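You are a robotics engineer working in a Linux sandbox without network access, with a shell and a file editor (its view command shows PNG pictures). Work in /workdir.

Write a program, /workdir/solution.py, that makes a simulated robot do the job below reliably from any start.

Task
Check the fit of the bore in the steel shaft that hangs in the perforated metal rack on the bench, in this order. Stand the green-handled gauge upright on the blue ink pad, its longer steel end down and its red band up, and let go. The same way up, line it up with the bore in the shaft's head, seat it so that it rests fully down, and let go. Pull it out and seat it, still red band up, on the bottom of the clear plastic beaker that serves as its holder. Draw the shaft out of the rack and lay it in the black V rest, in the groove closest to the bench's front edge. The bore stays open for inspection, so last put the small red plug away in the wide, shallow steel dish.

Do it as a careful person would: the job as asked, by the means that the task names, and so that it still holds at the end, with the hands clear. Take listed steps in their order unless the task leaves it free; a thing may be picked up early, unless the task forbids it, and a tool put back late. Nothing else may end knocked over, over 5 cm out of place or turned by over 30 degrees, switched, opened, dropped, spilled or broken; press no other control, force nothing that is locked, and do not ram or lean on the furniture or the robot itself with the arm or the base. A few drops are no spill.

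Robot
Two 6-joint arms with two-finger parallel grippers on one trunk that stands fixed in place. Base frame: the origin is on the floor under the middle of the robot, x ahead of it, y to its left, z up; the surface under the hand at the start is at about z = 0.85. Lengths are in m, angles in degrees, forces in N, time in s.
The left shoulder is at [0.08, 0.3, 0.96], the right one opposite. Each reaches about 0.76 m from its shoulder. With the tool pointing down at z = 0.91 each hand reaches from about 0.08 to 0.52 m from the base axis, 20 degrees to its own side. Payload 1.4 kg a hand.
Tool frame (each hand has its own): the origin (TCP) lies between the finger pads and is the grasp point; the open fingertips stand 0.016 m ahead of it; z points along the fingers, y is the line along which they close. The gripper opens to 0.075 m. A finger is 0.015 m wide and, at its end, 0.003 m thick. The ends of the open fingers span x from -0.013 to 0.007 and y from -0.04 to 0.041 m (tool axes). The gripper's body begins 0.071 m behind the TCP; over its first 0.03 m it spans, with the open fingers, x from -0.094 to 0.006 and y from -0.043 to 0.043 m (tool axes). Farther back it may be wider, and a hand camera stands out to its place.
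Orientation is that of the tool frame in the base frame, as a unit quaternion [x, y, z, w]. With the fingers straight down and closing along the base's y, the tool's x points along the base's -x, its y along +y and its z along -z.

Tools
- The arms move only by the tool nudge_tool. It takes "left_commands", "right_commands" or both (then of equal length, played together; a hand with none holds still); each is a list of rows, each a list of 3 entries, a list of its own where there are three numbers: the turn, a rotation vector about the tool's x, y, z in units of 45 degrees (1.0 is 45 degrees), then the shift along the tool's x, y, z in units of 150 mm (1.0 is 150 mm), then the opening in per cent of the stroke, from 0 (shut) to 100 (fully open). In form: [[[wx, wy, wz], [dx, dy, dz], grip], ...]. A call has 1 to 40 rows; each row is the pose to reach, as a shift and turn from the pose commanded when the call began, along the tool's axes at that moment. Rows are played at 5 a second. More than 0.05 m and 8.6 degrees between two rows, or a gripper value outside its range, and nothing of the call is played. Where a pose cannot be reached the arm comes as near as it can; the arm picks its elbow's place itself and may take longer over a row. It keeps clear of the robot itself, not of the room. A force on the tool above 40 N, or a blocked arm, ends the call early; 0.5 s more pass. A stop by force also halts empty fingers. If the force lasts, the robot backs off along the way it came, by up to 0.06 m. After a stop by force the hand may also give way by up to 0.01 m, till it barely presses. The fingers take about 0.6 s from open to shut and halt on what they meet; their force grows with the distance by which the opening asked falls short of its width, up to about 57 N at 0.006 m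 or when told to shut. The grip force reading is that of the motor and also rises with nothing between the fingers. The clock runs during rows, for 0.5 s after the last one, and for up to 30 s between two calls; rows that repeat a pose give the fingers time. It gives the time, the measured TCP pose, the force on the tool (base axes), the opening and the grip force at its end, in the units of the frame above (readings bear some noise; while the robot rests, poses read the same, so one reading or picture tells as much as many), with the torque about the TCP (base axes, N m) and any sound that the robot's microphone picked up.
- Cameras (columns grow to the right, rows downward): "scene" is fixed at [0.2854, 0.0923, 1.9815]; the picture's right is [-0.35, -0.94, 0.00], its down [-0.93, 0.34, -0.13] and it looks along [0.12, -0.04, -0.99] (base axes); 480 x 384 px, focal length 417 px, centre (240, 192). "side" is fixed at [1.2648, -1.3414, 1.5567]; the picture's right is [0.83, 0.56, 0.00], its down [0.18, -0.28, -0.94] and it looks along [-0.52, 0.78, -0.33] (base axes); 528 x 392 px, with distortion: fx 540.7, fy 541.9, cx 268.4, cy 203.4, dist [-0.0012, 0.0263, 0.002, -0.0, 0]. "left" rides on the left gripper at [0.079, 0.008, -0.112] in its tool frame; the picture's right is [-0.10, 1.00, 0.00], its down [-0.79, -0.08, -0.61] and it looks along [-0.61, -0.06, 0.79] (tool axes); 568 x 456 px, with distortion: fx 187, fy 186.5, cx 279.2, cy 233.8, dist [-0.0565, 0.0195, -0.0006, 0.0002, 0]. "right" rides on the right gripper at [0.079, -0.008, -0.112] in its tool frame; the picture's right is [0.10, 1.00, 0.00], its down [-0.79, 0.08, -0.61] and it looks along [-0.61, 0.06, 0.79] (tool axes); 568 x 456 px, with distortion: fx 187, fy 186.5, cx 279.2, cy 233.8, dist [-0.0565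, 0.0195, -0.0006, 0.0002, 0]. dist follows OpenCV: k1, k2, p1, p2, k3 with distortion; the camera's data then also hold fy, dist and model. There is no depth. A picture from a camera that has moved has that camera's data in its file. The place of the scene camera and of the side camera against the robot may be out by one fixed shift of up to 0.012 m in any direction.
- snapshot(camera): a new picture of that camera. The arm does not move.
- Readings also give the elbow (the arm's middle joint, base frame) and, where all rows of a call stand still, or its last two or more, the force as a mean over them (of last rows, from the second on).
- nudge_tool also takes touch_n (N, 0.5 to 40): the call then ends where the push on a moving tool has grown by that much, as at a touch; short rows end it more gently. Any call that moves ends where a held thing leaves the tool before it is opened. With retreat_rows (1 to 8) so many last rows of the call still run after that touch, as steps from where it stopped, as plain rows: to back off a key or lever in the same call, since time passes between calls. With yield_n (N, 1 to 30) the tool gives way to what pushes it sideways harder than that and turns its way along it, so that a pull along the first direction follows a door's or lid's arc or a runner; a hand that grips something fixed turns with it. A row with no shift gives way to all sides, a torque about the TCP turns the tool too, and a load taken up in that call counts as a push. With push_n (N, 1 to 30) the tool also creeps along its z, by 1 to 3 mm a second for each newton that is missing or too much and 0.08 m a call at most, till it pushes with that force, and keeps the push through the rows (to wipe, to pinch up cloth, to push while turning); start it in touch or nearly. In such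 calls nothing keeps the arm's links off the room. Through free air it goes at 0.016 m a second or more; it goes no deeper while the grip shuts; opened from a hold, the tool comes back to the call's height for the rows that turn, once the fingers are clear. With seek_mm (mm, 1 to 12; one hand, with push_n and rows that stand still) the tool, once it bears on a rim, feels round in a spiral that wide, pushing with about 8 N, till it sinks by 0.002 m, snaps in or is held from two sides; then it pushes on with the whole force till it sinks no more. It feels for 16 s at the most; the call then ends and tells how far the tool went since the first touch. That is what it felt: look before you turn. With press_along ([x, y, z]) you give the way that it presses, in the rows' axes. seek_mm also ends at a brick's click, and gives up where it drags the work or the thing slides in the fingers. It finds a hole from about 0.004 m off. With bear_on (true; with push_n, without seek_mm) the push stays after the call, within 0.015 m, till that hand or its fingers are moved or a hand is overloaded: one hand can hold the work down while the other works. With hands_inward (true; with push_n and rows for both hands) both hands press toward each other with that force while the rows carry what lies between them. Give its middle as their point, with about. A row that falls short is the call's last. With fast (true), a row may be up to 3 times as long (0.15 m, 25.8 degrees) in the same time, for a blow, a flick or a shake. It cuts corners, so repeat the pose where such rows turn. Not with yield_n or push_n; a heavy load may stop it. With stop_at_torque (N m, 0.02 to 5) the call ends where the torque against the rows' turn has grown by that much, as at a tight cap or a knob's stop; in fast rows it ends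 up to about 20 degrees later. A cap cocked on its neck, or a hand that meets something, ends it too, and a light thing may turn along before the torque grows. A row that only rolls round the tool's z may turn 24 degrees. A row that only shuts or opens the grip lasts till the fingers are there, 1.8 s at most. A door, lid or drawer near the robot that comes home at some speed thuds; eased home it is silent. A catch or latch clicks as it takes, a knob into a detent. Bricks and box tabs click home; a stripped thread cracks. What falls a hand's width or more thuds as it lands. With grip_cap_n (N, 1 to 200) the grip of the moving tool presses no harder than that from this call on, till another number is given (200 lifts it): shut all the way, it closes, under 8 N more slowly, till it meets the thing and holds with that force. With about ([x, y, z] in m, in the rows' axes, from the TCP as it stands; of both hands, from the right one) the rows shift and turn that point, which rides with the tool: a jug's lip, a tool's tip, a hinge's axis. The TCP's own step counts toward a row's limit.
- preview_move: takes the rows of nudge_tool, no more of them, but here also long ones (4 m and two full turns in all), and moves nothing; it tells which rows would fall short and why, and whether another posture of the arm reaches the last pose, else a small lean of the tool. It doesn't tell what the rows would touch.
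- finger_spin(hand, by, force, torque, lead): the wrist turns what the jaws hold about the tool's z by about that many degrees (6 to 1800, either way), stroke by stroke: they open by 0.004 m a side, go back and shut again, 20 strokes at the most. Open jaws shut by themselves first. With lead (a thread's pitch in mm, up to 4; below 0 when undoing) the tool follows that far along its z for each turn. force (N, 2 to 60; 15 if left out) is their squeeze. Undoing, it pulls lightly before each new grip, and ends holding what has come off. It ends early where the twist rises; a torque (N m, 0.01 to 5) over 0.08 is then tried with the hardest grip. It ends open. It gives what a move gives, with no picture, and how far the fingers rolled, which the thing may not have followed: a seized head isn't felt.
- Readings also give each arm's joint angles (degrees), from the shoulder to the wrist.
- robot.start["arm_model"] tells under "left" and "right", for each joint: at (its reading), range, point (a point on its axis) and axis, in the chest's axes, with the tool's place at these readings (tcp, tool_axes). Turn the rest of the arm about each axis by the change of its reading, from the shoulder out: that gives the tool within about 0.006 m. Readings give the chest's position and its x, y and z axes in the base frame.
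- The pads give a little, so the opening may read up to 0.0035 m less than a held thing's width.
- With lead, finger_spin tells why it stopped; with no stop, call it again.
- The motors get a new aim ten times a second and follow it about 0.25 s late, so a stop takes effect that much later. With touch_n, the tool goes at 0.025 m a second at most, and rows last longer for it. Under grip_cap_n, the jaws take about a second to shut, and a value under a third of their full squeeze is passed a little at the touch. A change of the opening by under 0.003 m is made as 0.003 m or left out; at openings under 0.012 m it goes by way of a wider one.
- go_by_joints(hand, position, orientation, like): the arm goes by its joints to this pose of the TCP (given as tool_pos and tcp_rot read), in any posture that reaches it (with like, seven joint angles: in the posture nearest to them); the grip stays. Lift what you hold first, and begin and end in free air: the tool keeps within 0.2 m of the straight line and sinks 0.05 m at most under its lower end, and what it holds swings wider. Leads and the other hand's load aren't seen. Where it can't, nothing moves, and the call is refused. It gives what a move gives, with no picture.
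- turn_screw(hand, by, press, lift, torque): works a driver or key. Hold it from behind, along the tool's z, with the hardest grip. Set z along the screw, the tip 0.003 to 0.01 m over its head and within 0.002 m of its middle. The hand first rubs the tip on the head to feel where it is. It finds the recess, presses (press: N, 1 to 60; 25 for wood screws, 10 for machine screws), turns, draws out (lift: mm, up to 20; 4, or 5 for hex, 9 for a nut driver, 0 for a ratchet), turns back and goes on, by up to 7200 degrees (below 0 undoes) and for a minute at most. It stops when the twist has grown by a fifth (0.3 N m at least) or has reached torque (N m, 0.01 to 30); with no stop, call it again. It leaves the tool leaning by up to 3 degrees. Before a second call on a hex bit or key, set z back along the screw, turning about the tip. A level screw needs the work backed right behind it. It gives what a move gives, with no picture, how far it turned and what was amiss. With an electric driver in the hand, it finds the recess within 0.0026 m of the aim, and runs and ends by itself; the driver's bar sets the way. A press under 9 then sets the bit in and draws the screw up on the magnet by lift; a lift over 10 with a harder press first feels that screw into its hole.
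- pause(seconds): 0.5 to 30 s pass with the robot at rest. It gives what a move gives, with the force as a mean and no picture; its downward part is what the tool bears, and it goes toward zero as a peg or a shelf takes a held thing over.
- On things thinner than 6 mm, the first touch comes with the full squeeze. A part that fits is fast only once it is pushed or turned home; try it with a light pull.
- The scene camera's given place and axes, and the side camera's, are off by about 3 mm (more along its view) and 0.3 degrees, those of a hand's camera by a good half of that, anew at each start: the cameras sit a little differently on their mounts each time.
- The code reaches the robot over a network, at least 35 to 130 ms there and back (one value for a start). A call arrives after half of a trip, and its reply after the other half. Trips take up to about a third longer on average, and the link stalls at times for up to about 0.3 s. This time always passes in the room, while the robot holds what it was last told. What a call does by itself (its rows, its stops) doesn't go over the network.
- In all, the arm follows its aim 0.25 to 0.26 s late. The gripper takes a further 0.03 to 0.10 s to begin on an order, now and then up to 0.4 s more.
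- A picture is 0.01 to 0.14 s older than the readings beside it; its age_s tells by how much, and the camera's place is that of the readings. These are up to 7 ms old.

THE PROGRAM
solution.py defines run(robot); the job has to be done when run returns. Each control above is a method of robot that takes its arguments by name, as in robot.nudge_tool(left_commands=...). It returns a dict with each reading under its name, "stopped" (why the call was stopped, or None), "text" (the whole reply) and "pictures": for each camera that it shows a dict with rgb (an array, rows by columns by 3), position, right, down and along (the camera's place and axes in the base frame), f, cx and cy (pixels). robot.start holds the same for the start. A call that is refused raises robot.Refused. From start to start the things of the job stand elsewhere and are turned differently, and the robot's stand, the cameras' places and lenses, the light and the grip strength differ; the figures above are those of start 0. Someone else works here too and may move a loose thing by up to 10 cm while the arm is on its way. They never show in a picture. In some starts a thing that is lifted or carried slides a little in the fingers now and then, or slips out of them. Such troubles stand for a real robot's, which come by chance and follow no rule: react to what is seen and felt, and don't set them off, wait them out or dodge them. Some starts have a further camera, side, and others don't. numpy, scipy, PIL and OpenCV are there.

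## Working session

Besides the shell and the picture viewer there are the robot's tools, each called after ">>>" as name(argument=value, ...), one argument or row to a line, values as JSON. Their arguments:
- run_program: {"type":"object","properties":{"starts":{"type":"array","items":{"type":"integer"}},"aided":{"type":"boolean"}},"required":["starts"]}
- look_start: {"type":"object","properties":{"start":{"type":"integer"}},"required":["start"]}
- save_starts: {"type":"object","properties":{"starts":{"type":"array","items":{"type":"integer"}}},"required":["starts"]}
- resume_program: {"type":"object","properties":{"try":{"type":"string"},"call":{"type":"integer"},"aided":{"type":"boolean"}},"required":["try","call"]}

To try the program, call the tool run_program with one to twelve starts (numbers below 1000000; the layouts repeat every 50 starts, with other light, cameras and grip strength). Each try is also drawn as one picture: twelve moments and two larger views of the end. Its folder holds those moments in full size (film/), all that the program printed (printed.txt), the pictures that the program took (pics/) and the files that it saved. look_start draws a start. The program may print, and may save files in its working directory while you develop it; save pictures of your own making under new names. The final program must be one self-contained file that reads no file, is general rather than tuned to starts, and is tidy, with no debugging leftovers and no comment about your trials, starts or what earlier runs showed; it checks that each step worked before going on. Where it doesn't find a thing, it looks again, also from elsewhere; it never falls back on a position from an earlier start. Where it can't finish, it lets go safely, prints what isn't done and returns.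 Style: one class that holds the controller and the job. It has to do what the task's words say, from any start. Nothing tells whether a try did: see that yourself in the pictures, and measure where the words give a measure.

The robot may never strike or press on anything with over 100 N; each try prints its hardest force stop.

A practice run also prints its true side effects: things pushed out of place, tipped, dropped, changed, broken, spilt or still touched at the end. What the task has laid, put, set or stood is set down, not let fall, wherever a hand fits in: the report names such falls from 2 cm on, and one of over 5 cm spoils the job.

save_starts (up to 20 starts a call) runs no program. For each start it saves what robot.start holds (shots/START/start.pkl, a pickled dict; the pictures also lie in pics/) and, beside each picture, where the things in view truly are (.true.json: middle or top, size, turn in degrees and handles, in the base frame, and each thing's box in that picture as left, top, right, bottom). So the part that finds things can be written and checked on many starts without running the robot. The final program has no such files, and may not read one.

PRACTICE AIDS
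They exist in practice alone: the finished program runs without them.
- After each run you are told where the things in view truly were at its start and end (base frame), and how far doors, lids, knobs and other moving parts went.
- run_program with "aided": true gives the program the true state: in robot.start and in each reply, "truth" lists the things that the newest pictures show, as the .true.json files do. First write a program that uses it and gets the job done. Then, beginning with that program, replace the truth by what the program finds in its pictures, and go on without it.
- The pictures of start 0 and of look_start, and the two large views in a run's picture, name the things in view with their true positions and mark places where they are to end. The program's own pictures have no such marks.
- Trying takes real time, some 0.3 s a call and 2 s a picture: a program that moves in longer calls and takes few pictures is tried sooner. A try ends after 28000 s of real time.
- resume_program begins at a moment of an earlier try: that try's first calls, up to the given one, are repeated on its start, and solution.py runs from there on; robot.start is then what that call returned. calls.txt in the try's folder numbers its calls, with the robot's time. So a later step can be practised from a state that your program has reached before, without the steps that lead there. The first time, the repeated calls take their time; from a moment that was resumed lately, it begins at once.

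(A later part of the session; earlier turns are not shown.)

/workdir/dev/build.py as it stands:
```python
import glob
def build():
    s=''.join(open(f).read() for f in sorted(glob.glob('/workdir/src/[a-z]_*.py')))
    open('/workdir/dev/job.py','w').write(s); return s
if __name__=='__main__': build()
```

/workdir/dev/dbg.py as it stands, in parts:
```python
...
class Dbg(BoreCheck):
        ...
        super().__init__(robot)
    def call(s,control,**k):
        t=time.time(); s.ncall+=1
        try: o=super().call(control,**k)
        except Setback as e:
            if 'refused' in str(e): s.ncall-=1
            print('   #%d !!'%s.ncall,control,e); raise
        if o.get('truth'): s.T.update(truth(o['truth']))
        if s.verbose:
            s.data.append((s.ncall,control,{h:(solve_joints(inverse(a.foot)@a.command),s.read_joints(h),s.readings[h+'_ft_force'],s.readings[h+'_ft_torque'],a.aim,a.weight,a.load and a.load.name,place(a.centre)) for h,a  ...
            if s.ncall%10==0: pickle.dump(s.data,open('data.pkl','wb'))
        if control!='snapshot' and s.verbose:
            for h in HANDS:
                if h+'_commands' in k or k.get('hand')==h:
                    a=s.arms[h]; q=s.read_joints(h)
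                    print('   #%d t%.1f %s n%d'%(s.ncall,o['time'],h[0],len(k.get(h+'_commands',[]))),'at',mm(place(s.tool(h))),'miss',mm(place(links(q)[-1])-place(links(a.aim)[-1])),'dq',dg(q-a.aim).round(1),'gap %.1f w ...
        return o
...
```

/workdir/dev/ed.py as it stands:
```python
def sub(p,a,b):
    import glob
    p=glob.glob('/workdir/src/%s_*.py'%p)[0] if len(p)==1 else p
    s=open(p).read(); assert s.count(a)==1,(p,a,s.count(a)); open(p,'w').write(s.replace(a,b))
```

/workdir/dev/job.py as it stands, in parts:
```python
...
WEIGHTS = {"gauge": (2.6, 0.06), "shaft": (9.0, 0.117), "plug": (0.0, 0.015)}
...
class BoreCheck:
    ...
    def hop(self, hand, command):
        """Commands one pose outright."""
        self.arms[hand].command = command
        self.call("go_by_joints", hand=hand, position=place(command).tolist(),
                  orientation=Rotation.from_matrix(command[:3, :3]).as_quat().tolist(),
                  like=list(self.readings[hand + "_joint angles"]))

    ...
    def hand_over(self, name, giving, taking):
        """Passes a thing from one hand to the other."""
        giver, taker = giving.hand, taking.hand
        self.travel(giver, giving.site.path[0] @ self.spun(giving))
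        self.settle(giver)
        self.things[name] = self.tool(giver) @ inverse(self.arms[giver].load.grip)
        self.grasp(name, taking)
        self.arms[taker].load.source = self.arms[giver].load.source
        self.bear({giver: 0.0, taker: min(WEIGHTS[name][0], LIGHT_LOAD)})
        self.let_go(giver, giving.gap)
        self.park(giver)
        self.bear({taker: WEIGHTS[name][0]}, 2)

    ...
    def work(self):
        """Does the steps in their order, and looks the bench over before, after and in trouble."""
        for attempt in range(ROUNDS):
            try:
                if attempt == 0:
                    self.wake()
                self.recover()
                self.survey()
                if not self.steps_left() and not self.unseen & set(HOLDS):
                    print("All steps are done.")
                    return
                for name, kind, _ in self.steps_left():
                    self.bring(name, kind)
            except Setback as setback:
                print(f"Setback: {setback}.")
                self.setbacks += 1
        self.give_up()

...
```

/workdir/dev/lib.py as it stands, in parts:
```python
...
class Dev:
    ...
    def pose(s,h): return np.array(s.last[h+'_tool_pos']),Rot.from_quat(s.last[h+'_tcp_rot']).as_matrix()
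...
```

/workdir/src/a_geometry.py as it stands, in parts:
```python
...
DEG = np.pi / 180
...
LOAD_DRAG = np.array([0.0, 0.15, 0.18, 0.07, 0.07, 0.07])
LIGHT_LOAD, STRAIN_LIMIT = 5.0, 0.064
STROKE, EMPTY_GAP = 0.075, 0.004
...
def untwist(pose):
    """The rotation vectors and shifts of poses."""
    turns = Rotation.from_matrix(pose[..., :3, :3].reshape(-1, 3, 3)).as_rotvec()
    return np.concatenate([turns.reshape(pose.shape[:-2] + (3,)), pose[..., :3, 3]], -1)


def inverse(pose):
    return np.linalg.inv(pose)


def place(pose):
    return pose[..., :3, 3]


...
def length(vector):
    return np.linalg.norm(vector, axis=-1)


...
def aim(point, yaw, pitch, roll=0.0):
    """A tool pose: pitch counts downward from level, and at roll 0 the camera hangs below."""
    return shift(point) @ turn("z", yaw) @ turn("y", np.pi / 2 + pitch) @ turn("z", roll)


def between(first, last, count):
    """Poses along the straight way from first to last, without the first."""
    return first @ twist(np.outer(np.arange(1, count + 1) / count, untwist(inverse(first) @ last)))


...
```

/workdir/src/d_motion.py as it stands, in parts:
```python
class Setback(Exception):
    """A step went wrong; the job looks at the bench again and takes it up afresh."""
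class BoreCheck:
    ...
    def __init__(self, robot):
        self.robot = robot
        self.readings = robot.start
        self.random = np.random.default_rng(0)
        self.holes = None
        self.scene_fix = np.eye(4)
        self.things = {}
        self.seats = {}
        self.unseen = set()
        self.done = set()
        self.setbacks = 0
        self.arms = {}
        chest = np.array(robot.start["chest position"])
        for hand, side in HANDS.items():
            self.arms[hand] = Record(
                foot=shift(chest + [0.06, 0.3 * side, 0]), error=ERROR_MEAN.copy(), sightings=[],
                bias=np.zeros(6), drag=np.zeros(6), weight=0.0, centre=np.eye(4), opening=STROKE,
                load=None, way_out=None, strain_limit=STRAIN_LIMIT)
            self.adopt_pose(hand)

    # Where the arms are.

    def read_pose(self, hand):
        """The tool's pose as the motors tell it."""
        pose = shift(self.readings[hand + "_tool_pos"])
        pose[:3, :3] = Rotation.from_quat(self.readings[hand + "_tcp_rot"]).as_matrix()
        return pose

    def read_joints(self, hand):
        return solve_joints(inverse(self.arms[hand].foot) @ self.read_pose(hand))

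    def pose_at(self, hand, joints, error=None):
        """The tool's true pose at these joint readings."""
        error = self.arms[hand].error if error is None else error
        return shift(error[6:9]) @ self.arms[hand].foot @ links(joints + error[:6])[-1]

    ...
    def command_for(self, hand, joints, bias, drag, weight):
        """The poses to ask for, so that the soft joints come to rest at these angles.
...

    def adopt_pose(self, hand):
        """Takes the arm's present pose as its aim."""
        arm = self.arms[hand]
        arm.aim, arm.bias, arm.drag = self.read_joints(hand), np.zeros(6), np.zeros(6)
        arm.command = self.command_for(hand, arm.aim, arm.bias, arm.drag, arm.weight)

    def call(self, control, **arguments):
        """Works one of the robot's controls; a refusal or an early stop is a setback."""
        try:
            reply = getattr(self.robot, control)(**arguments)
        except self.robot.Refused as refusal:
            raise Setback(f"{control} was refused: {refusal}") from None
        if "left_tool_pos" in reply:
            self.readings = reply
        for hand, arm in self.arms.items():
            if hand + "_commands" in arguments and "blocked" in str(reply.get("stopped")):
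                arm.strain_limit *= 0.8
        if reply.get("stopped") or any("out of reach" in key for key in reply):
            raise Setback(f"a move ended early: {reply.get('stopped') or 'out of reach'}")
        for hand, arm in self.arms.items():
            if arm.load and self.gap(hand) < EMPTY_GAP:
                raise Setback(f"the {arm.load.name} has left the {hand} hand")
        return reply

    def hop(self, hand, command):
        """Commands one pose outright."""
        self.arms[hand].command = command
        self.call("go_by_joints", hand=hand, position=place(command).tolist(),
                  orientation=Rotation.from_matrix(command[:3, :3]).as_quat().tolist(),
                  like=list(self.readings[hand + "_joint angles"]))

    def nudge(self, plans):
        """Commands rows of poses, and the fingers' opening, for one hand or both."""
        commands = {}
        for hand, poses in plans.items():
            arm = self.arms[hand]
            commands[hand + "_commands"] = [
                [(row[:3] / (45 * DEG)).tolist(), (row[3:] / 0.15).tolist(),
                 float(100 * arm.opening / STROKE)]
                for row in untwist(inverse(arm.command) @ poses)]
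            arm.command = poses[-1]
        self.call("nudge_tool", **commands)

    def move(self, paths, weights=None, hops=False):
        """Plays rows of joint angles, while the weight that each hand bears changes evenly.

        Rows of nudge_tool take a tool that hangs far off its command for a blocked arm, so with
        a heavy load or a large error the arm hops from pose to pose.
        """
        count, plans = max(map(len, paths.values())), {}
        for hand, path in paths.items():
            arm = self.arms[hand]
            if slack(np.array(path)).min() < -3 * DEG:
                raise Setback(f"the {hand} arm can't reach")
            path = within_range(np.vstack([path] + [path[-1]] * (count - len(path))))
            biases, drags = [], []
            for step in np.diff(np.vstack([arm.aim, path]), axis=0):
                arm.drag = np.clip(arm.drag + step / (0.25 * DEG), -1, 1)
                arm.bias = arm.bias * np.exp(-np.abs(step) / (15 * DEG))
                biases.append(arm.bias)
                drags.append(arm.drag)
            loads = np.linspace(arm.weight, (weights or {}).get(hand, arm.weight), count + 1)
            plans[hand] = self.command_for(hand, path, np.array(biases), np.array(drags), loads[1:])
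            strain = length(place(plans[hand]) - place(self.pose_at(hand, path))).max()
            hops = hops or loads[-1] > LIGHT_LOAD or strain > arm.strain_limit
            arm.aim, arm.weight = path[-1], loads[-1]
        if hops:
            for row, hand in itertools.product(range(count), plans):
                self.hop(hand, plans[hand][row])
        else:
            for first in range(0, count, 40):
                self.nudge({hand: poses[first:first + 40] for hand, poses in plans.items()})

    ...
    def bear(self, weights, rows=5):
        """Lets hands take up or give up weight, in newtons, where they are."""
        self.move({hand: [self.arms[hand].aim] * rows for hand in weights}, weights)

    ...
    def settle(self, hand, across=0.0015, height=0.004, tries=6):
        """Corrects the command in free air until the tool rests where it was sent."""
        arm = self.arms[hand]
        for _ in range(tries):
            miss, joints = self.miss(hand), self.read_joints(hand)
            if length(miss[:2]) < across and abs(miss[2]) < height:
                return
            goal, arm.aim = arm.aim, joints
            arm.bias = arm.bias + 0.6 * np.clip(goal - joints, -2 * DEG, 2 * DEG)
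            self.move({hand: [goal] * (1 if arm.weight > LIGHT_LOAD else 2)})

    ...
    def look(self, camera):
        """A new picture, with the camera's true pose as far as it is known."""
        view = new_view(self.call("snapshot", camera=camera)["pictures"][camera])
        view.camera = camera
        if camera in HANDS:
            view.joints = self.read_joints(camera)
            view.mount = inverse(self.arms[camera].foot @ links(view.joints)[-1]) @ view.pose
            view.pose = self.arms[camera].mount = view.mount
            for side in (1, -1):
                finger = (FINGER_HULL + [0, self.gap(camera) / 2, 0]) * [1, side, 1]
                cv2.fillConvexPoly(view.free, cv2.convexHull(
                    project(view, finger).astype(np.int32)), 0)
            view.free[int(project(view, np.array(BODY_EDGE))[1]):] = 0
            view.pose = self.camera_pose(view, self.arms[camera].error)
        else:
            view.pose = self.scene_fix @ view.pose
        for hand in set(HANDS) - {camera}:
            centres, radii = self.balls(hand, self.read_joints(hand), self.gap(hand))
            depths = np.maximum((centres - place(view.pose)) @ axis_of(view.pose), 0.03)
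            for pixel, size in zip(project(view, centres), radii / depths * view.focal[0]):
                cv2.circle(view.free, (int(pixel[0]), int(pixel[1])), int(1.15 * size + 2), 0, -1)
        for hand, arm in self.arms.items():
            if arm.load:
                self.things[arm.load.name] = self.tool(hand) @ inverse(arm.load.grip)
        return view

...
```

```bash
cd /workdir/dev; export OMP_NUM_THREADS=1; cat > /tmp/e.py <<'EOF'
from ed import sub
sub('d','''        Rows of nudge_tool take a tool that hangs far off its command for a blocked arm, so with
        a heavy load or a large error the arm hops from pose to pose.
''','''        Rows of nudge_tool take a large strain for a blocked arm, so there the arm hops.
''')
sub('d','''            strain = length(place(plans[hand]) - place(self.pose_at(hand, path))).max()
            hops = hops or loads[-1] > LIGHT_LOAD or strain > arm.strain_limit
''','''            hops = hops or self.strain(hand, path, loads[-1]).max() > arm.strain_limit
''')
sub('d','''    def adopt_pose(self, hand):''','''    def strain(self, hand, joints, weight):
        """How far the tool truly hangs off its command."""
        command = self.command_for(hand, joints, self.arms[hand].bias, 0, weight)
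        return length(place(command) - place(self.pose_at(hand, joints)))

    def adopt_pose(self, hand):''')
sub('d','''        """Takes the arm's present pose as its aim."""
        arm = self.arms[hand]
        arm.aim, arm.bias, arm.drag = self.read_joints(hand), np.zeros(6), np.zeros(6)
        arm.command = self.command_for(hand, arm.aim, arm.bias, arm.drag, arm.weight)
''','''        """Makes the arm stay where it is."""
        arm = self.arms[hand]
        arm.aim, arm.bias, arm.drag = self.read_joints(hand), np.zeros(6), np.zeros(6)
        self.move({hand: [arm.aim]}, hops=True)
''')
sub('d','''            self.adopt_pose(hand)

''','''            self.arms[hand].aim, self.arms[hand].command = self.read_joints(hand), self.read_pose(hand)

''')
sub('g','''            self.adopt_pose(hand)
            self.hop(hand, arm.command)
''','''            self.adopt_pose(hand)
''')
sub('d','''        """Works one of the robot's controls; a refusal or an early stop is a setback."""
        try:
            reply = getattr(self.robot, control)(**arguments)
        except self.robot.Refused as refusal:
            raise Setback(f"{control} was refused: {refusal}") from None
        if "left_tool_pos" in reply:
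            self.readings = reply
        for hand, arm in self.arms.items():
            if hand + "_commands" in arguments and "blocked" in str(reply.get("stopped")):
                arm.strain_limit *= 0.8
        if reply.get("stopped") or any("out of reach" in key for key in reply):
            raise Setback(f"a move ended early: {reply.get('stopped') or 'out of reach'}")
''','''        """Works one of the robot's controls, which leaves the hands with these commands.

        An early stop, or a hand that has lost its load, is a setback.
        """
        reply = getattr(self.robot, control)(**arguments)
        if "left_tool_pos" in reply:
            self.readings = reply
        stop = reply.get("stopped") or next((key for key in reply if "out of reach" in key), "")
        for hand, command in commands.items():
            self.arms[hand].command = self.read_pose(hand) if stop else command
            self.arms[hand].strain_limit *= 0.9 if "blocked" in stop else 1
        if stop:
            raise Setback(f"a move ended early: {stop}")
''')
sub('d','def call(self, control, **arguments):','def call(self, control, commands, **arguments):')
sub('d','''        """Commands one pose outright."""
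        self.arms[hand].command = command
        self.call("go_by_joints", hand=hand, position=place(command).tolist(),
                  orientation=Rotation.from_matrix(command[:3, :3]).as_quat().tolist(),
                  like=list(self.readings[hand + "_joint angles"]))
''','''        """Commands one pose outright, or by rows where the robot declines that."""
        try:
            self.call("go_by_joints", {hand: command}, hand=hand, position=place(command).tolist(),
                      orientation=Rotation.from_matrix(command[:3, :3]).as_quat().tolist(),
                      like=list(self.readings[hand + "_joint angles"]))
        except self.robot.Refused:
            self.nudge({hand: between(self.arms[hand].command, command, 3)})
''')
sub('d','''        commands = {}
        for hand, poses in plans.items():
            arm = self.arms[hand]
            commands[hand + "_commands"] = [
                [(row[:3] / (45 * DEG)).tolist(), (row[3:] / 0.15).tolist(),
                 float(100 * arm.opening / STROKE)]
                for row in untwist(inverse(arm.command) @ poses)]
            arm.command = poses[-1]
        self.call("nudge_tool", **commands)
''','''        rows = {hand + "_commands": [[(row[:3] / (45 * DEG)).tolist(), (row[3:] / 0.15).tolist(),
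                                      float(100 * self.arms[hand].opening / STROKE)]
                                     for row in untwist(inverse(self.arms[hand].command) @ poses)]
                for hand, poses in plans.items()}
        self.call("nudge_tool", {hand: poses[-1] for hand, poses in plans.items()}, **rows)
''')
sub('d','self.call("snapshot", camera=camera)','self.call("snapshot", {}, camera=camera)')
sub('d','self.move({hand: [goal] * (1 if arm.weight > LIGHT_LOAD else 2)})','self.move({hand: [goal] * 2})')
sub('a','LIGHT_LOAD, STRAIN_LIMIT = 5.0, 0.064','STRAIN_LIMIT = 0.068')
sub('g','''        self.bear({giver: 0.0, taker: min(WEIGHTS[name][0], LIGHT_LOAD)})
''','''        shares = np.linspace(0, WEIGHTS[name][0], 19)
        strains = self.strain(taker, self.arms[taker].aim, shares[:, None].T[0])
        self.bear({giver: 0.0, taker: shares[strains < self.arms[taker].strain_limit].max(initial=0)})
''')
sub('g','shares[:, None].T[0]','shares')
sub('g','            except Setback as setback:\n                print(f"Setback: {setback}.")\n                self.setbacks','            except (Setback, self.robot.Refused) as setback:\n                print(f"Setback: {setback}.")\n                self.setbacks')
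sub('g','            except Setback as setback:\n                print(f"Setback: {setback}.")\n        for','            except (Setback, self.robot.Refused) as setback:\n                print(f"Setback: {setback}.")\n        for')
s=open('dbg.py').read()
s=s.replace("def call(s,control,**k):","def call(s,control,commands,**k):").replace("""o=super().call(control,**k)
        except Setback as e:
            if 'refused' in str(e): s.ncall-=1
""","""o=super().call(control,commands,**k)
        except (Setback,s.robot.Refused) as e:
            if not isinstance(e,Setback): s.ncall-=1
""")
open('dbg.py','w').write(s)
EOF
PYTHONPATH=. python /tmp/e.py; python build.py; grep -n "def between" -A8 ../src/a_geometry.py; grep -a -n "^PLAN\|^Setb\| track\|locate gauge" ../runs/036_start10/log.txt | sed 's/  */ /g; s/\[ /[/g; s/ \]/]/g' | cut -c1-160 | head -50
```

```text
132:def between(first, last, count):
133-    """Poses along the straight way from first to last, without the first."""
134-    return first @ twist(np.outer(np.arange(1, count + 1) / count, untwist(inverse(first) @ last)))
135-
136-
137-def combinations(*ranges):
138-    return [grid.ravel() for grid in np.meshgrid(*ranges, indexing="ij")]
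139-
140-
48: locate gauge True [520. -21. 864.] err [-0.5 0.1 0.7] tilt 90.0 true 90 bench q [0.5 0.5 0.5 0.35] n 4 13s
51:PLAN gauge pad c4.0 r:bench g 77 l 150 p 60 q5 19 q6 37 | r:pad g 77 l 150 p 30 q5 -60 q6 93 5.0s
56: track gauge [9] False q 0.06 moved [0. 0. 0.] [0. 0.] err [-69.5 -60.9 -0.3] tilt 90.0 true 90
57:Setback: the gauge isn't where it was.
103: locate gauge True [588. 30. 864.] err [-0.6 0.4 -0.3] tilt 90.0 true 90 bench q [0.49 0.49 0.35 0.2] n 5 3s
106:PLAN gauge pad c9.3 l:bench g 62 l 150 p 60 q5 -10 q6 -22 | l:air g 62 l 150 p 30 q5 61 q6-102 | r:air g128 l 30 p 30 q5 -20 q6 -11 | r:pad g128 l 30 p 30 q
112: track gauge [19] True q 0.54 moved [-2.3 -1.9 0.7] [-0.32 -0.] err [-2.8 -1.1 0.4] tilt 90.0 true 90
122:Setback: a move ended early: stopped (left hand): the held thing left the tool; the commanded pose is now the measured one.
158: locate gauge True [576. -53. 864.] err [0.5 0.3 -0.3] tilt 90.0 true 90 bench q [0.49 0.49 0.41 0.37] n 5 4s
161:PLAN gauge pad c5.0 r:bench g137 l 150 p 60 q5 23 q6 48 | r:pad g137 l 150 p 30 q5 59 q6-103 2.5s
169: track gauge [26] True q 0.52 moved [1.8 0.1 -0.4] [-0.37 0.] err [2.4 0.9 -0.7] tilt 90.0 true 90
178:PLAN gauge pad c1.2 r:pad g137 l 150 p 30 q5 59 q6-102 0.9s
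185: track pad [27, 28] True q 0.63 moved [-1.5 -0.8 -0.] [0. -0.] err [-1.5 0.3 0.] tilt 0.0 true None
186: track gauge [27, 28] False q 0.25 moved [0. 0. 0.] [0. -0.] err [-3.6 4.2 -0.8] tilt 0.3 true 5
187: track gauge [27, 28] True q 0.37 moved [7.6 -6.4 -4.9] [-0.55 3.87] err [0.5 0.9 -5.9] tilt 4.0 true 5
192: track gauge [29] False q -0.01 moved [0. 0. 0.] [0. -0.] err [-3.7 3.2 -1.3] tilt 0.3 true 5
193: track gauge [27, 28] False q 0.25 moved [0. 0. 0.] [0. -0.] err [-3.7 3.2 -1.3] tilt 0.3 true 5
194:Setback: the gauge isn't seen in the right hand.
218:PLAN gauge pad c1.3 r:pad g137 l 150 p 30 q5 59 q6-102 0.8s
224: track pad [33, 34] True q 0.60 moved [0.2 0.2 -0.] [-0. 0.] err [-0.9 0.2 0.] tilt 0.0 true None
225: track gauge [33, 34] False q 0.26 moved [0. 0. 0.] [-0. 0.] err [-4.2 4.7 -1.1] tilt 0.3 true 4
226: track gauge [33, 34] True q 0.37 moved [7.7 -6.5 -5.2] [-0.5 3.89] err [0. 1.3 -6.5] tilt 3.6 true 4
231: track gauge [35] False q 0.13 moved [0. 0. 0.] [0. -0.] err [-3.9 4.2 -1.9] tilt 0.4 true 4
232: track gauge [33, 34] False q 0.26 moved [0. 0. 0.] [0. -0.] err [-3.9 4.2 -1.9] tilt 0.4 true 4
233:Setback: the gauge isn't seen in the right hand.
261:PLAN gauge pad c1.2 r:pad g137 l 150 p 30 q5 59 q6-102 0.8s
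267: track pad [40, 41] True q 0.65 moved [0.3 0.4 -0.] [-0. 0.] err [-0.7 0.3 0.] tilt 0.0 true None
268: track gauge [40, 41] False q 0.28 moved [0. 0. 0.] [-0. 0.] err [-3.2 3.1 4.5] tilt 0.3 true 3
269: track gauge [40, 41] True q 0.38 moved [4.8 -4.1 -10.4] [-0.01 2.58] err [-0.3 1.3 -5.9] tilt 2.4 true 3
274: track gauge [42] False q 0.22 moved [0. 0. 0.] [0. 0.] err [-2.9 3.9 4.8] tilt 0.2 true 3
275: track gauge [40, 41] False q 0.28 moved [0. 0. 0.] [0. 0.] err [-2.9 3.9 4.8] tilt 0.2 true 3
276:Setback: the gauge isn't seen in the right hand.
304:PLAN gauge pad c1.2 r:pad g137 l 150 p 30 q5 59 q6-102 1.2s
311: track pad [47, 48] True q 0.66 moved [-0.4 0. 0.] [0. 0.] err [-1.3 -0. 0.] tilt 0.0 true None
312: track gauge [47, 48] False q 0.28 moved [0. 0. 0.] [-0. -0.] err [-2.8 3.1 9.3] tilt 0.2 true 3
313: track gauge [47, 48] True q 0.38 moved [6.1 -7.8 -13.9] [0.56 4.08] err [0.7 -0.6 -4.8] tilt 4.0 true 3
318: track gauge [49] False q -0.00 moved [0. 0. 0.] [0. -0.] err [-2.1 2.8 9.1] tilt 0.1 true 3
319: track gauge [47, 48] False q 0.28 moved [0. 0. 0.] [0. -0.] err [-2.1 2.8 9.1] tilt 0.1 true 3
320:Setback: the gauge isn't seen in the right hand.
326:PLAN gauge bench c1.7 r:bench g137 l 150 p 30 q5 -59 q6 105 7.5s
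327:PLAN gauge bench c5.4 r:bench g137 l 150 p 60 q5 30 q6 95 9.1s
334: track gauge [50, 51] False q -0.01 moved [0. 0. 0.] [0. 0.] err [3.6 -24.6 6.2] tilt 0.6 true 23
335: track gauge [50, 51] True q 0.45 moved [-7.1 49.5 -6.7] [0.25 20.76] err [-0.7 0.8 -4.8] tilt 20.4 true 23
340: track gauge [52] True q 0.49 moved [-10.6 48. 0.7] [1.63 21.55] err [-5.7 -1.3 1.6] tilt 21.4 true 23
341: track gauge [50, 51] True q 0.41 moved [4.5 0.1 0.1] [-0. 0.] err [-1.2 -1.3 1.7] tilt 21.4 true 23
345: track gauge [53, 54] False q 0.06 moved [0. 0. 0.] [-0. 0.] err [55. 5.3 54.6] tilt 0.5 true 61
346: track gauge [53, 54] False q 0.01 moved [0. 0. 0.] [-0. 0.] err [55. 5.3 54.6] tilt 0.5 true 61
348:Setback: a move ended early: stopped in row 1 (right hand): the held thing left the tool; the commanded pose is now the measured one.
```

View /workdir/runs/036_start10/film.png

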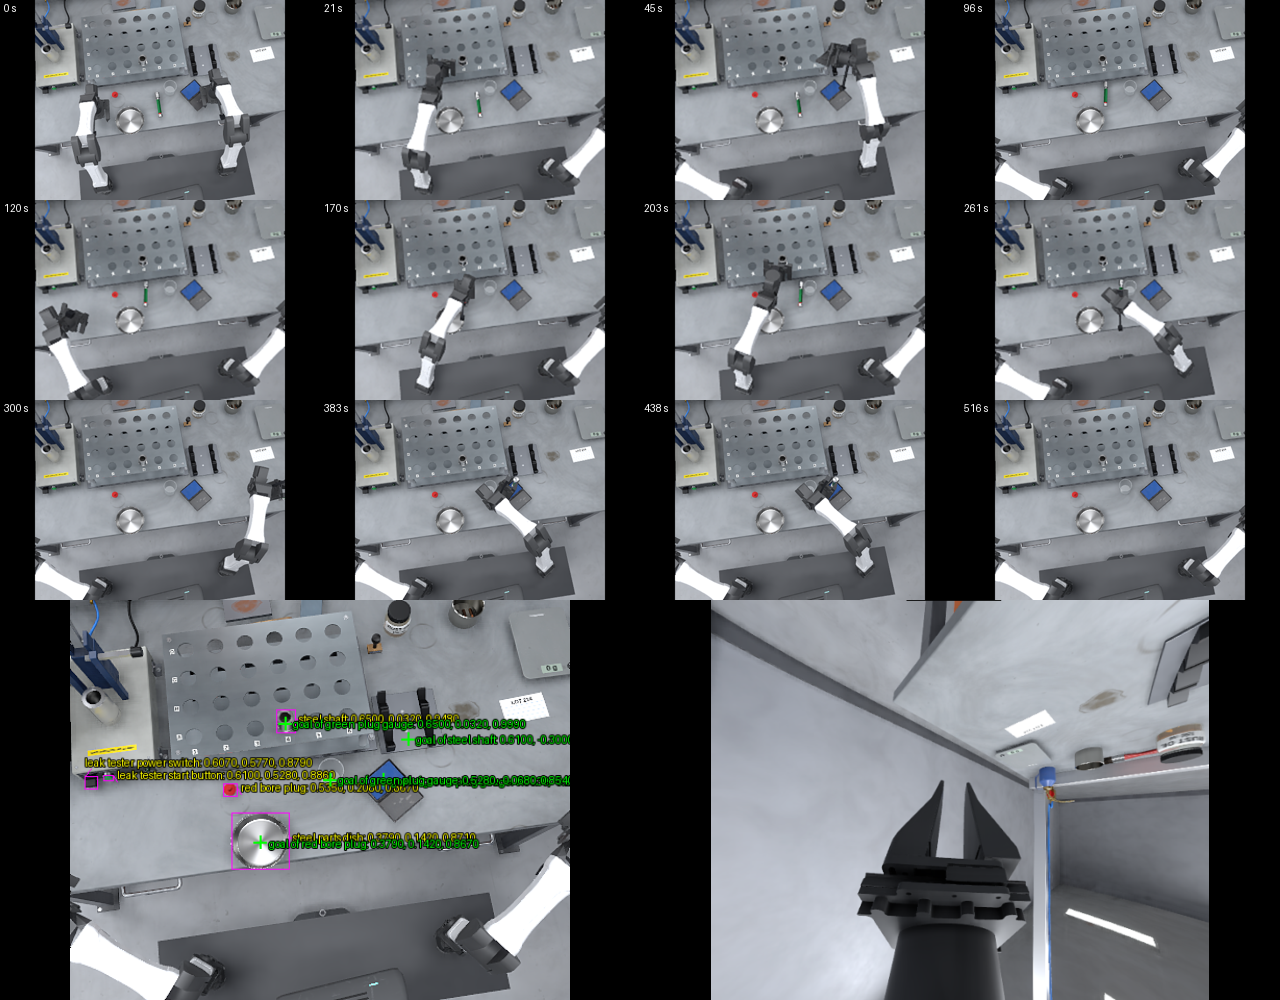

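```bash
cd /workdir/dev; export OMP_NUM_THREADS=1; B=3 ./drops 036_start19 036_start18 036_start1 036_start10; grep -a "locate gauge" ../runs/036_start19/log.txt | sed 's/  */ /g' | cut -c1-110;  HALF=140 S=1.6 python tshow.py 4 036_start10/029:gauge,035:gauge,042:gauge,049:gauge
```

```text
#### 036_start19
PLAN gauge pad c6.3 l:air g 60 l 160 p 20 | r:air g128 l 40 p 40 | r:pad g128 l 40 p 40 1.6s
 #39 t98.6 l n0 at [458.5 75.8 910.4] miss [0.5 -0.2 0.1] gap 20.1 w2.6 T[449 74 903]/90
 #40 t99.7 l n2 at [458.5 75.8 910.4] miss [0.5 -0.2 0.1] gap 20.1 w2.6 T[449 74 903]/90
PLAN gauge pad c6.3 l:air g 60 l 160 p 20 | r:air g128 l 40 p 40 | r:pad g128 l 40 p 40 1.6s
 #41 !! nudge_tool stopped in row 16 (left hand): 
 #43 t108.1 r n0 at [278. -558.9 1154.4] miss [0.2 0.1 -0.1] gap 74.9 w0.0 
PLAN gauge bore c3.8 l:pad g 83 l 10 p 10 | l:bore g 83 l 10 p 10 1.6s
 #110 t278.2 l n5 at [363.2 -231.4 953.1] miss [0.5 -0.8 2.7] gap 20.1 w2.6 T[360 -235 933]/0
 #111 t279.2 l n0 at [362.2 -230.2 962.6] miss [-0.9 1. -10.6] gap 20.1 w2.6 T[358 -234 940]/2
 #112 t280.1 l n0 at [363.1 -231.1 979.4] miss [0.1 0. -2.9] gap 21.5 w2.6 T[356 -240 934]/8
 #113 !! nudge_tool stopped in row 1 (left hand): 
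 #115 t282.3 r n0 at [281.1 -558.3 1151.3] miss [0.4 0.4 -0.1] gap 58.4 w0.0 
#### 036_start18
PLAN gauge pad c4.2 r:bench g 77 l 150 p 60 | r:pad g 77 l 150 p 30 4.9s
 #31 t85.3 r n3 at [390.5 -66.5 867.9] miss [-0.7 -0.9 -0.3] gap 20.1 w0.0 
 #32 t86.9 r n5 at [391. -65.8 868.2] miss [-0.2 -0.2 -0.] gap 20.1 w2.6 T[399 -66 864]/90
 #33 t87.7 r n0 at [395. -63.9 895.9] miss [4.5 2.5 7.5] gap 21.4 w2.6 T[396 -70 864]/90
 #34 !! go_by_joints stopped (right hand): 
 #36 t90.0 r n0 at [395.2 -62.6 896.7] miss [-0.1 0.2 0.] gap 0.0 w0.0 
PLAN shaft rest c8.4 l:rack g161 l 0 p 0 | l:air g161 l 0 p -0 | r:air g 99 l -10 p-10 | r:rest g 99 l -10 p 59 3.3s
 #184 t364.4 l n0 at [607.9 -14.9 1024.4] miss [0.9 0.8 3.3] gap 42.8 w9.0 T[603 -16 948]/0
 #185 t365.2 l n0 at [607.7 -15. 1025.1] miss [0.7 0.8 4.] gap 42.8 w9.0 T[602 -16 948]/1
 #186 t366.1 l n0 at [609.2 -15.3 1081.9] miss [1.9 -0.1 36.3] gap 44.0 w9.0 T[601 -16 948]/3
 #187 !! go_by_joints stopped (left hand): 
 #189 t368.4 r n0 at [279.5 -560.8 1148.7] miss [0. 0. 0.] gap 58.0 w0.0 
PLAN shaft rest c8.3 l:rack g161 l 0 p 0 | l:air g161 l 0 p -0 | r:air g 93 l -10 p-10 | r:rest g 93 l -10 p 59 3.1s
 #221 t444.0 l n0 at [600.5 -16.3 1023.4] miss [1.5 2.1 2.9] gap 43.1 w9.0 T[601 -18 948]/1
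 #222 t444.8 l n0 at [600.6 -16.7 1024.4] miss [1.6 1.7 3.9] gap 43.1 w9.0 T[600 -18 948]/1
 #223 t445.7 l n0 at [600.4 -15. 1035.4] miss [0.8 1.4 -9.6] gap 43.1 w9.0 T[599 -17 957]/2
 #224 !! go_by_joints stopped (left hand): 
 #226 t448.1 r n0 at [279. -559.1 1151.8] miss [0. 0. 0.] gap 75.0 w0.0 
#### 036_start1
PLAN shaft rest c8.4 l:rack g161 l 10 p 10 | l:air g161 l 10 p 10 | r:air g 93 l 0 p -0 | r:rest g 93 l 0 p 67 3.4s
 #148 t278.7 l n0 at [643.6 28.7 1036.5] miss [-0.1 0.5 -8.9] gap 42.8 w9.0 T[643 25 957]/2
 #149 t279.5 l n0 at [643.7 28.2 1060.5] miss [1.5 -0.7 3.9] gap 42.8 w9.0 T[647 24 982]/1
 #150 t280.4 l n0 at [637. 32.8 1122.] miss [1.3 0.8 41.1] gap 44.5 w9.0 T[642 23 958]/4
 #151 !! go_by_joints stopped (left hand): 
 #153 t282.6 r n0 at [280.6 -559.5 1153.1] miss [0.2 0.1 -0.] gap 67.2 w0.0 
#### 036_start10
PLAN gauge pad c9.3 l:bench g 62 l 150 p 60 | l:air g 62 l 150 p 30 | r:air g128 l 30 p 30 | r:pad g128 l 30 p 30 2.6s
 #70 t178.8 l n0 at [523.8 39.6 899.8] miss [-0.4 0.2 -4.3] gap 19.9 w2.6 T[520 40 891]/89
 #71 t179.7 l n0 at [523.8 39.8 905.3] miss [-0.4 0.5 -4.8] gap 19.9 w2.6 T[520 41 897]/89
 #72 t180.5 l n0 at [523.8 39.8 905.3] miss [-0.4 0.5 -4.8] gap 19.9 w2.6 T[520 41 897]/89
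 #73 !! go_by_joints stopped (left hand): 
 #75 t183.3 r n0 at [280.6 -559.2 1152.4] miss [0.2 0.1 0.] gap 74.9 w0.0 
PLAN gauge bench c5.4 r:bench g137 l 150 p 60 9.1s
 #195 t495.6 l n1 at [414.9 35.2 973.2] miss [-1.2 -0. -1.8] gap 74.9 w0.0 
 #197 t501.1 l n24 at [280.4 560. 1150.2] miss [0.4 -0. 0.2] gap 74.9 w0.0 
 #198 t504.3 r n11 at [408.4 -32.4 1039.4] miss [-0.3 -0.2 -0.9] gap 26.2 w2.6 T[407 -31 955]/1
 #201 !! nudge_tool stopped in row 1 (right hand): 
 #203 t507.7 r n0 at [410.5 -30.7 1043.4] miss [0.2 -0.3 -0.1] gap 0.0 w0.0 
 locate gauge True [517. 77. 864.] err [-1. 0.8 0.7] tilt 90.0 true 90 bench q [0.47 0.37 0.29 0.29] n 4 9s
 locate gauge False [424. -99. 864.] err [-1.2 -1.5 -1.3] tilt 93.5 true 94 bench q [0.44 0.43 0.38 0.38] n 26
 locate gauge False [ 801. 398. 1125.] err [ 835.8 727.9 1042.2] tilt 177.6 true 90 bench q [0.16 0.13 0.12 0.
 locate gauge False [798. 258. 994.] err [ 837.9 591.6 1048.9] tilt 3.0 true 90 bench q [0.14 0.14 0.13 0.13] 
 locate gauge False [ 781. 524. 1130.] err [ 819.8 854.4 1047.2] tilt 179.1 true 90 bench q [0.28 0.23 0.17 0.
 locate gauge False [ 788. 460. 1128.] err [ 832. 785.5 1045.7] tilt 173.3 true 90 bench q [0.15 0.13 0.12 0.1
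```

View /workdir/v/a.png

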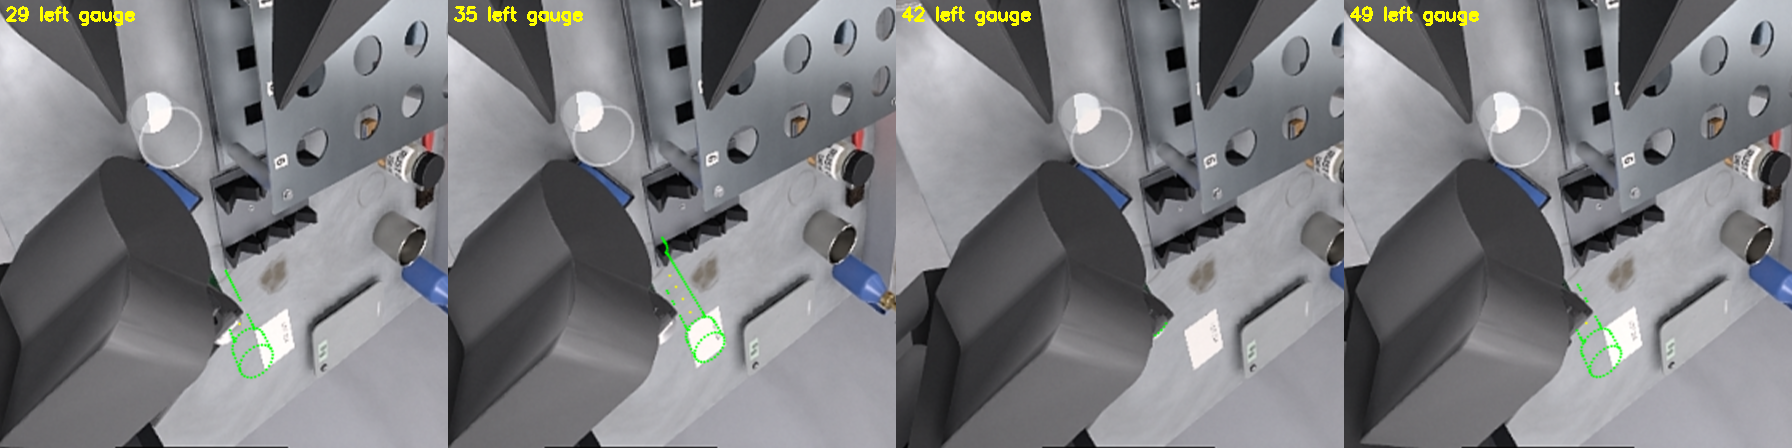

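```bash
cd /workdir/dev; ./lg 036_start19 '#106 ' 22; ./lg 036_start18 '#184 ' 14; ./lg 036_start18 '#222 ' 10;  ./lg 036_start1 '#149 ' 10
```

```text
 #106 t271.9 l n2 at [388.2 -179.5 954.1] miss [0.4 0.9 -2.2] gap 58.1 w0.0 
 track gauge [26] True q 0.50 moved [-0.8 -1.8 3.7] [-0. 0.] err [0.2 0.6 4.2] tilt 0.0 true 0
 #108 t274.9 l n10 at [361.1 -229.4 950.6] miss [-1.6 1.3 0.2] gap 58.1 w0.0 
 #109 t276.6 l n3 at [363. -231. 952.2] miss [0.3 -0.4 1.8] gap 20.1 w0.0 
 #110 t278.2 l n5 at [363.2 -231.4 953.1] miss [0.5 -0.8 2.7] gap 20.1 w2.6 T[360 -235 933]/0
 > draw_out left
 #111 t279.2 l n0 at [362.2 -230.2 962.6] miss [-0.9 1. -10.6] gap 20.1 w2.6 T[358 -234 940]/2
 #112 t280.1 l n0 at [363.1 -231.1 979.4] miss [0.1 0. -2.9] gap 21.5 w2.6 T[356 -240 934]/8
 #113 !! nudge_tool a move ended early: stopped in row 1 (left hand): the held thing left the tool; the commanded pose is now the measured one
Setback: a move ended early: stopped in row 1 (left hand): the held thing left the tool; the commanded pose is now the measured one.
 > recover
 #114 t281.5 l n0 at [363.6 -230.4 985.4] miss [0.3 1. -1.9] gap 0.0 w0.0 
 #115 t282.3 r n0 at [281.1 -558.3 1151.3] miss [0.4 0.4 -0.1] gap 58.4 w0.0 
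 #116 t283.8 l n3 at [363.6 -230.2 985.6] miss [0.3 1.2 -1.7] gap 20.1 w0.0 
 #117 t286.0 l n7 at [386.8 -182.4 987.] miss [-0.8 0.6 -9.6] gap 20.1 w0.0 
 #118 t293.3 l n33 at [280.3 561.1 1149.] miss [0.3 1. -1.] gap 20.1 w0.0 
 > survey
 #120 t298.1 l n20 at [623.9 169.8 1117.7] miss [-1.1 0.6 -2.3] gap 74.9 w0.0 
 #121 t299.0 l n1 at [623.9 169.6 1117.7] miss [-1.1 0.4 -2.3] gap 74.9 w0.0 
 sight True change [0.31 -0.03 0.07] [0.1 0.8 -0.2] resid [0.24 -0. 0.07] [0.1 0.7 -0.2] err [0.11 -0.16 -0.18 -0.76 0.52 -1.2] [-2.6 -1.4 -3.4] [0.04 0.03 0.04] [-0.6 3.
 #123 t303.8 l n13 at [510.7 164.7 1129.6] miss [0.4 -1.1 -0.4] gap 74.9 w0.0 
 #124 t304.7 l n1 at [510.7 164.7 1129.5] miss [0.4 -1.1 -0.5] gap 74.9 w0.0 
 #184 t364.4 l n0 at [607.9 -14.9 1024.4] miss [0.9 0.8 3.3] gap 42.8 w9.0 T[603 -16 948]/0
 #185 t365.2 l n0 at [607.7 -15. 1025.1] miss [0.7 0.8 4.] gap 42.8 w9.0 T[602 -16 948]/1
 > draw_out left
 #186 t366.1 l n0 at [609.2 -15.3 1081.9] miss [1.9 -0.1 36.3] gap 44.0 w9.0 T[601 -16 948]/3
 #187 !! go_by_joints a move ended early: stopped (left hand): the held thing left the tool; the commanded pose is now the measured one
Setback: a move ended early: stopped (left hand): the held thing left the tool; the commanded pose is now the measured one.
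 > recover
 #188 t367.6 l n0 at [600.4 -11.6 1173.4] miss [-0.2 -0.3 0.2] gap 0.0 w0.0 
 #189 t368.4 r n0 at [279.5 -560.8 1148.7] miss [0. 0. 0.] gap 58.0 w0.0 
 #190 t369.8 l n3 at [600.4 -11.6 1173.3] miss [-0.2 -0.3 0.1] gap 20.1 w0.0 
 #191 t372.0 l n8 at [556.7 14. 1154.6] miss [1.4 -1. -1.8] gap 20.1 w0.0 
 #192 t378.2 l n26 at [280.9 558.6 1150.5] miss [0.9 -1.4 0.5] gap 20.1 w0.0 
 > survey
 #194 t382.6 l n18 at [572. 198.3 1139.5] miss [2.2 0.7 -0.5] gap 74.4 w0.0 
 #222 t444.8 l n0 at [600.6 -16.7 1024.4] miss [1.6 1.7 3.9] gap 43.1 w9.0 T[600 -18 948]/1
 > draw_out left
 #223 t445.7 l n0 at [600.4 -15. 1035.4] miss [0.8 1.4 -9.6] gap 43.1 w9.0 T[599 -17 957]/2
 #224 !! go_by_joints a move ended early: stopped (left hand): the held thing left the tool; the commanded pose is now the measured one
Setback: a move ended early: stopped (left hand): the held thing left the tool; the commanded pose is now the measured one.
 > recover
 #225 t447.3 l n0 at [597.1 -14.9 1156.8] miss [-0.3 0. 1.1] gap 0.0 w0.0 
 #226 t448.1 r n0 at [279. -559.1 1151.8] miss [0. 0. 0.] gap 75.0 w0.0 
 #227 t449.6 l n3 at [597.3 -14.6 1156.7] miss [-0.1 0.3 1.] gap 20.1 w0.0 
 #228 t451.8 l n8 at [551.9 9.4 1139.1] miss [0.6 -1.5 -1.3] gap 20.1 w0.0 
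 #149 t279.5 l n0 at [643.7 28.2 1060.5] miss [1.5 -0.7 3.9] gap 42.8 w9.0 T[647 24 982]/1
 #150 t280.4 l n0 at [637. 32.8 1122.] miss [1.3 0.8 41.1] gap 44.5 w9.0 T[642 23 958]/4
 #151 !! go_by_joints a move ended early: stopped (left hand): the held thing left the tool; the commanded pose is now the measured one
Setback: a move ended early: stopped (left hand): the held thing left the tool; the commanded pose is now the measured one.
 > recover
 #152 t281.8 l n0 at [629.2 34. 1198.5] miss [-0.2 -0.4 0.5] gap 0.0 w0.0 
 #153 t282.6 r n0 at [280.6 -559.5 1153.1] miss [0.2 0.1 -0.] gap 67.2 w0.0 
 #154 t284.1 l n3 at [629.7 34.9 1198.4] miss [0.3 0.5 0.4] gap 19.9 w0.0 
 #155 t286.5 l n9 at [580.9 54.1 1182.3] miss [1. -0.6 -2.6] gap 19.9 w0.0 
 #156 t291.9 l n24 at [281. 560.5 1149.3] miss [0.9 0.5 -0.7] gap 19.9 w0.0 
```

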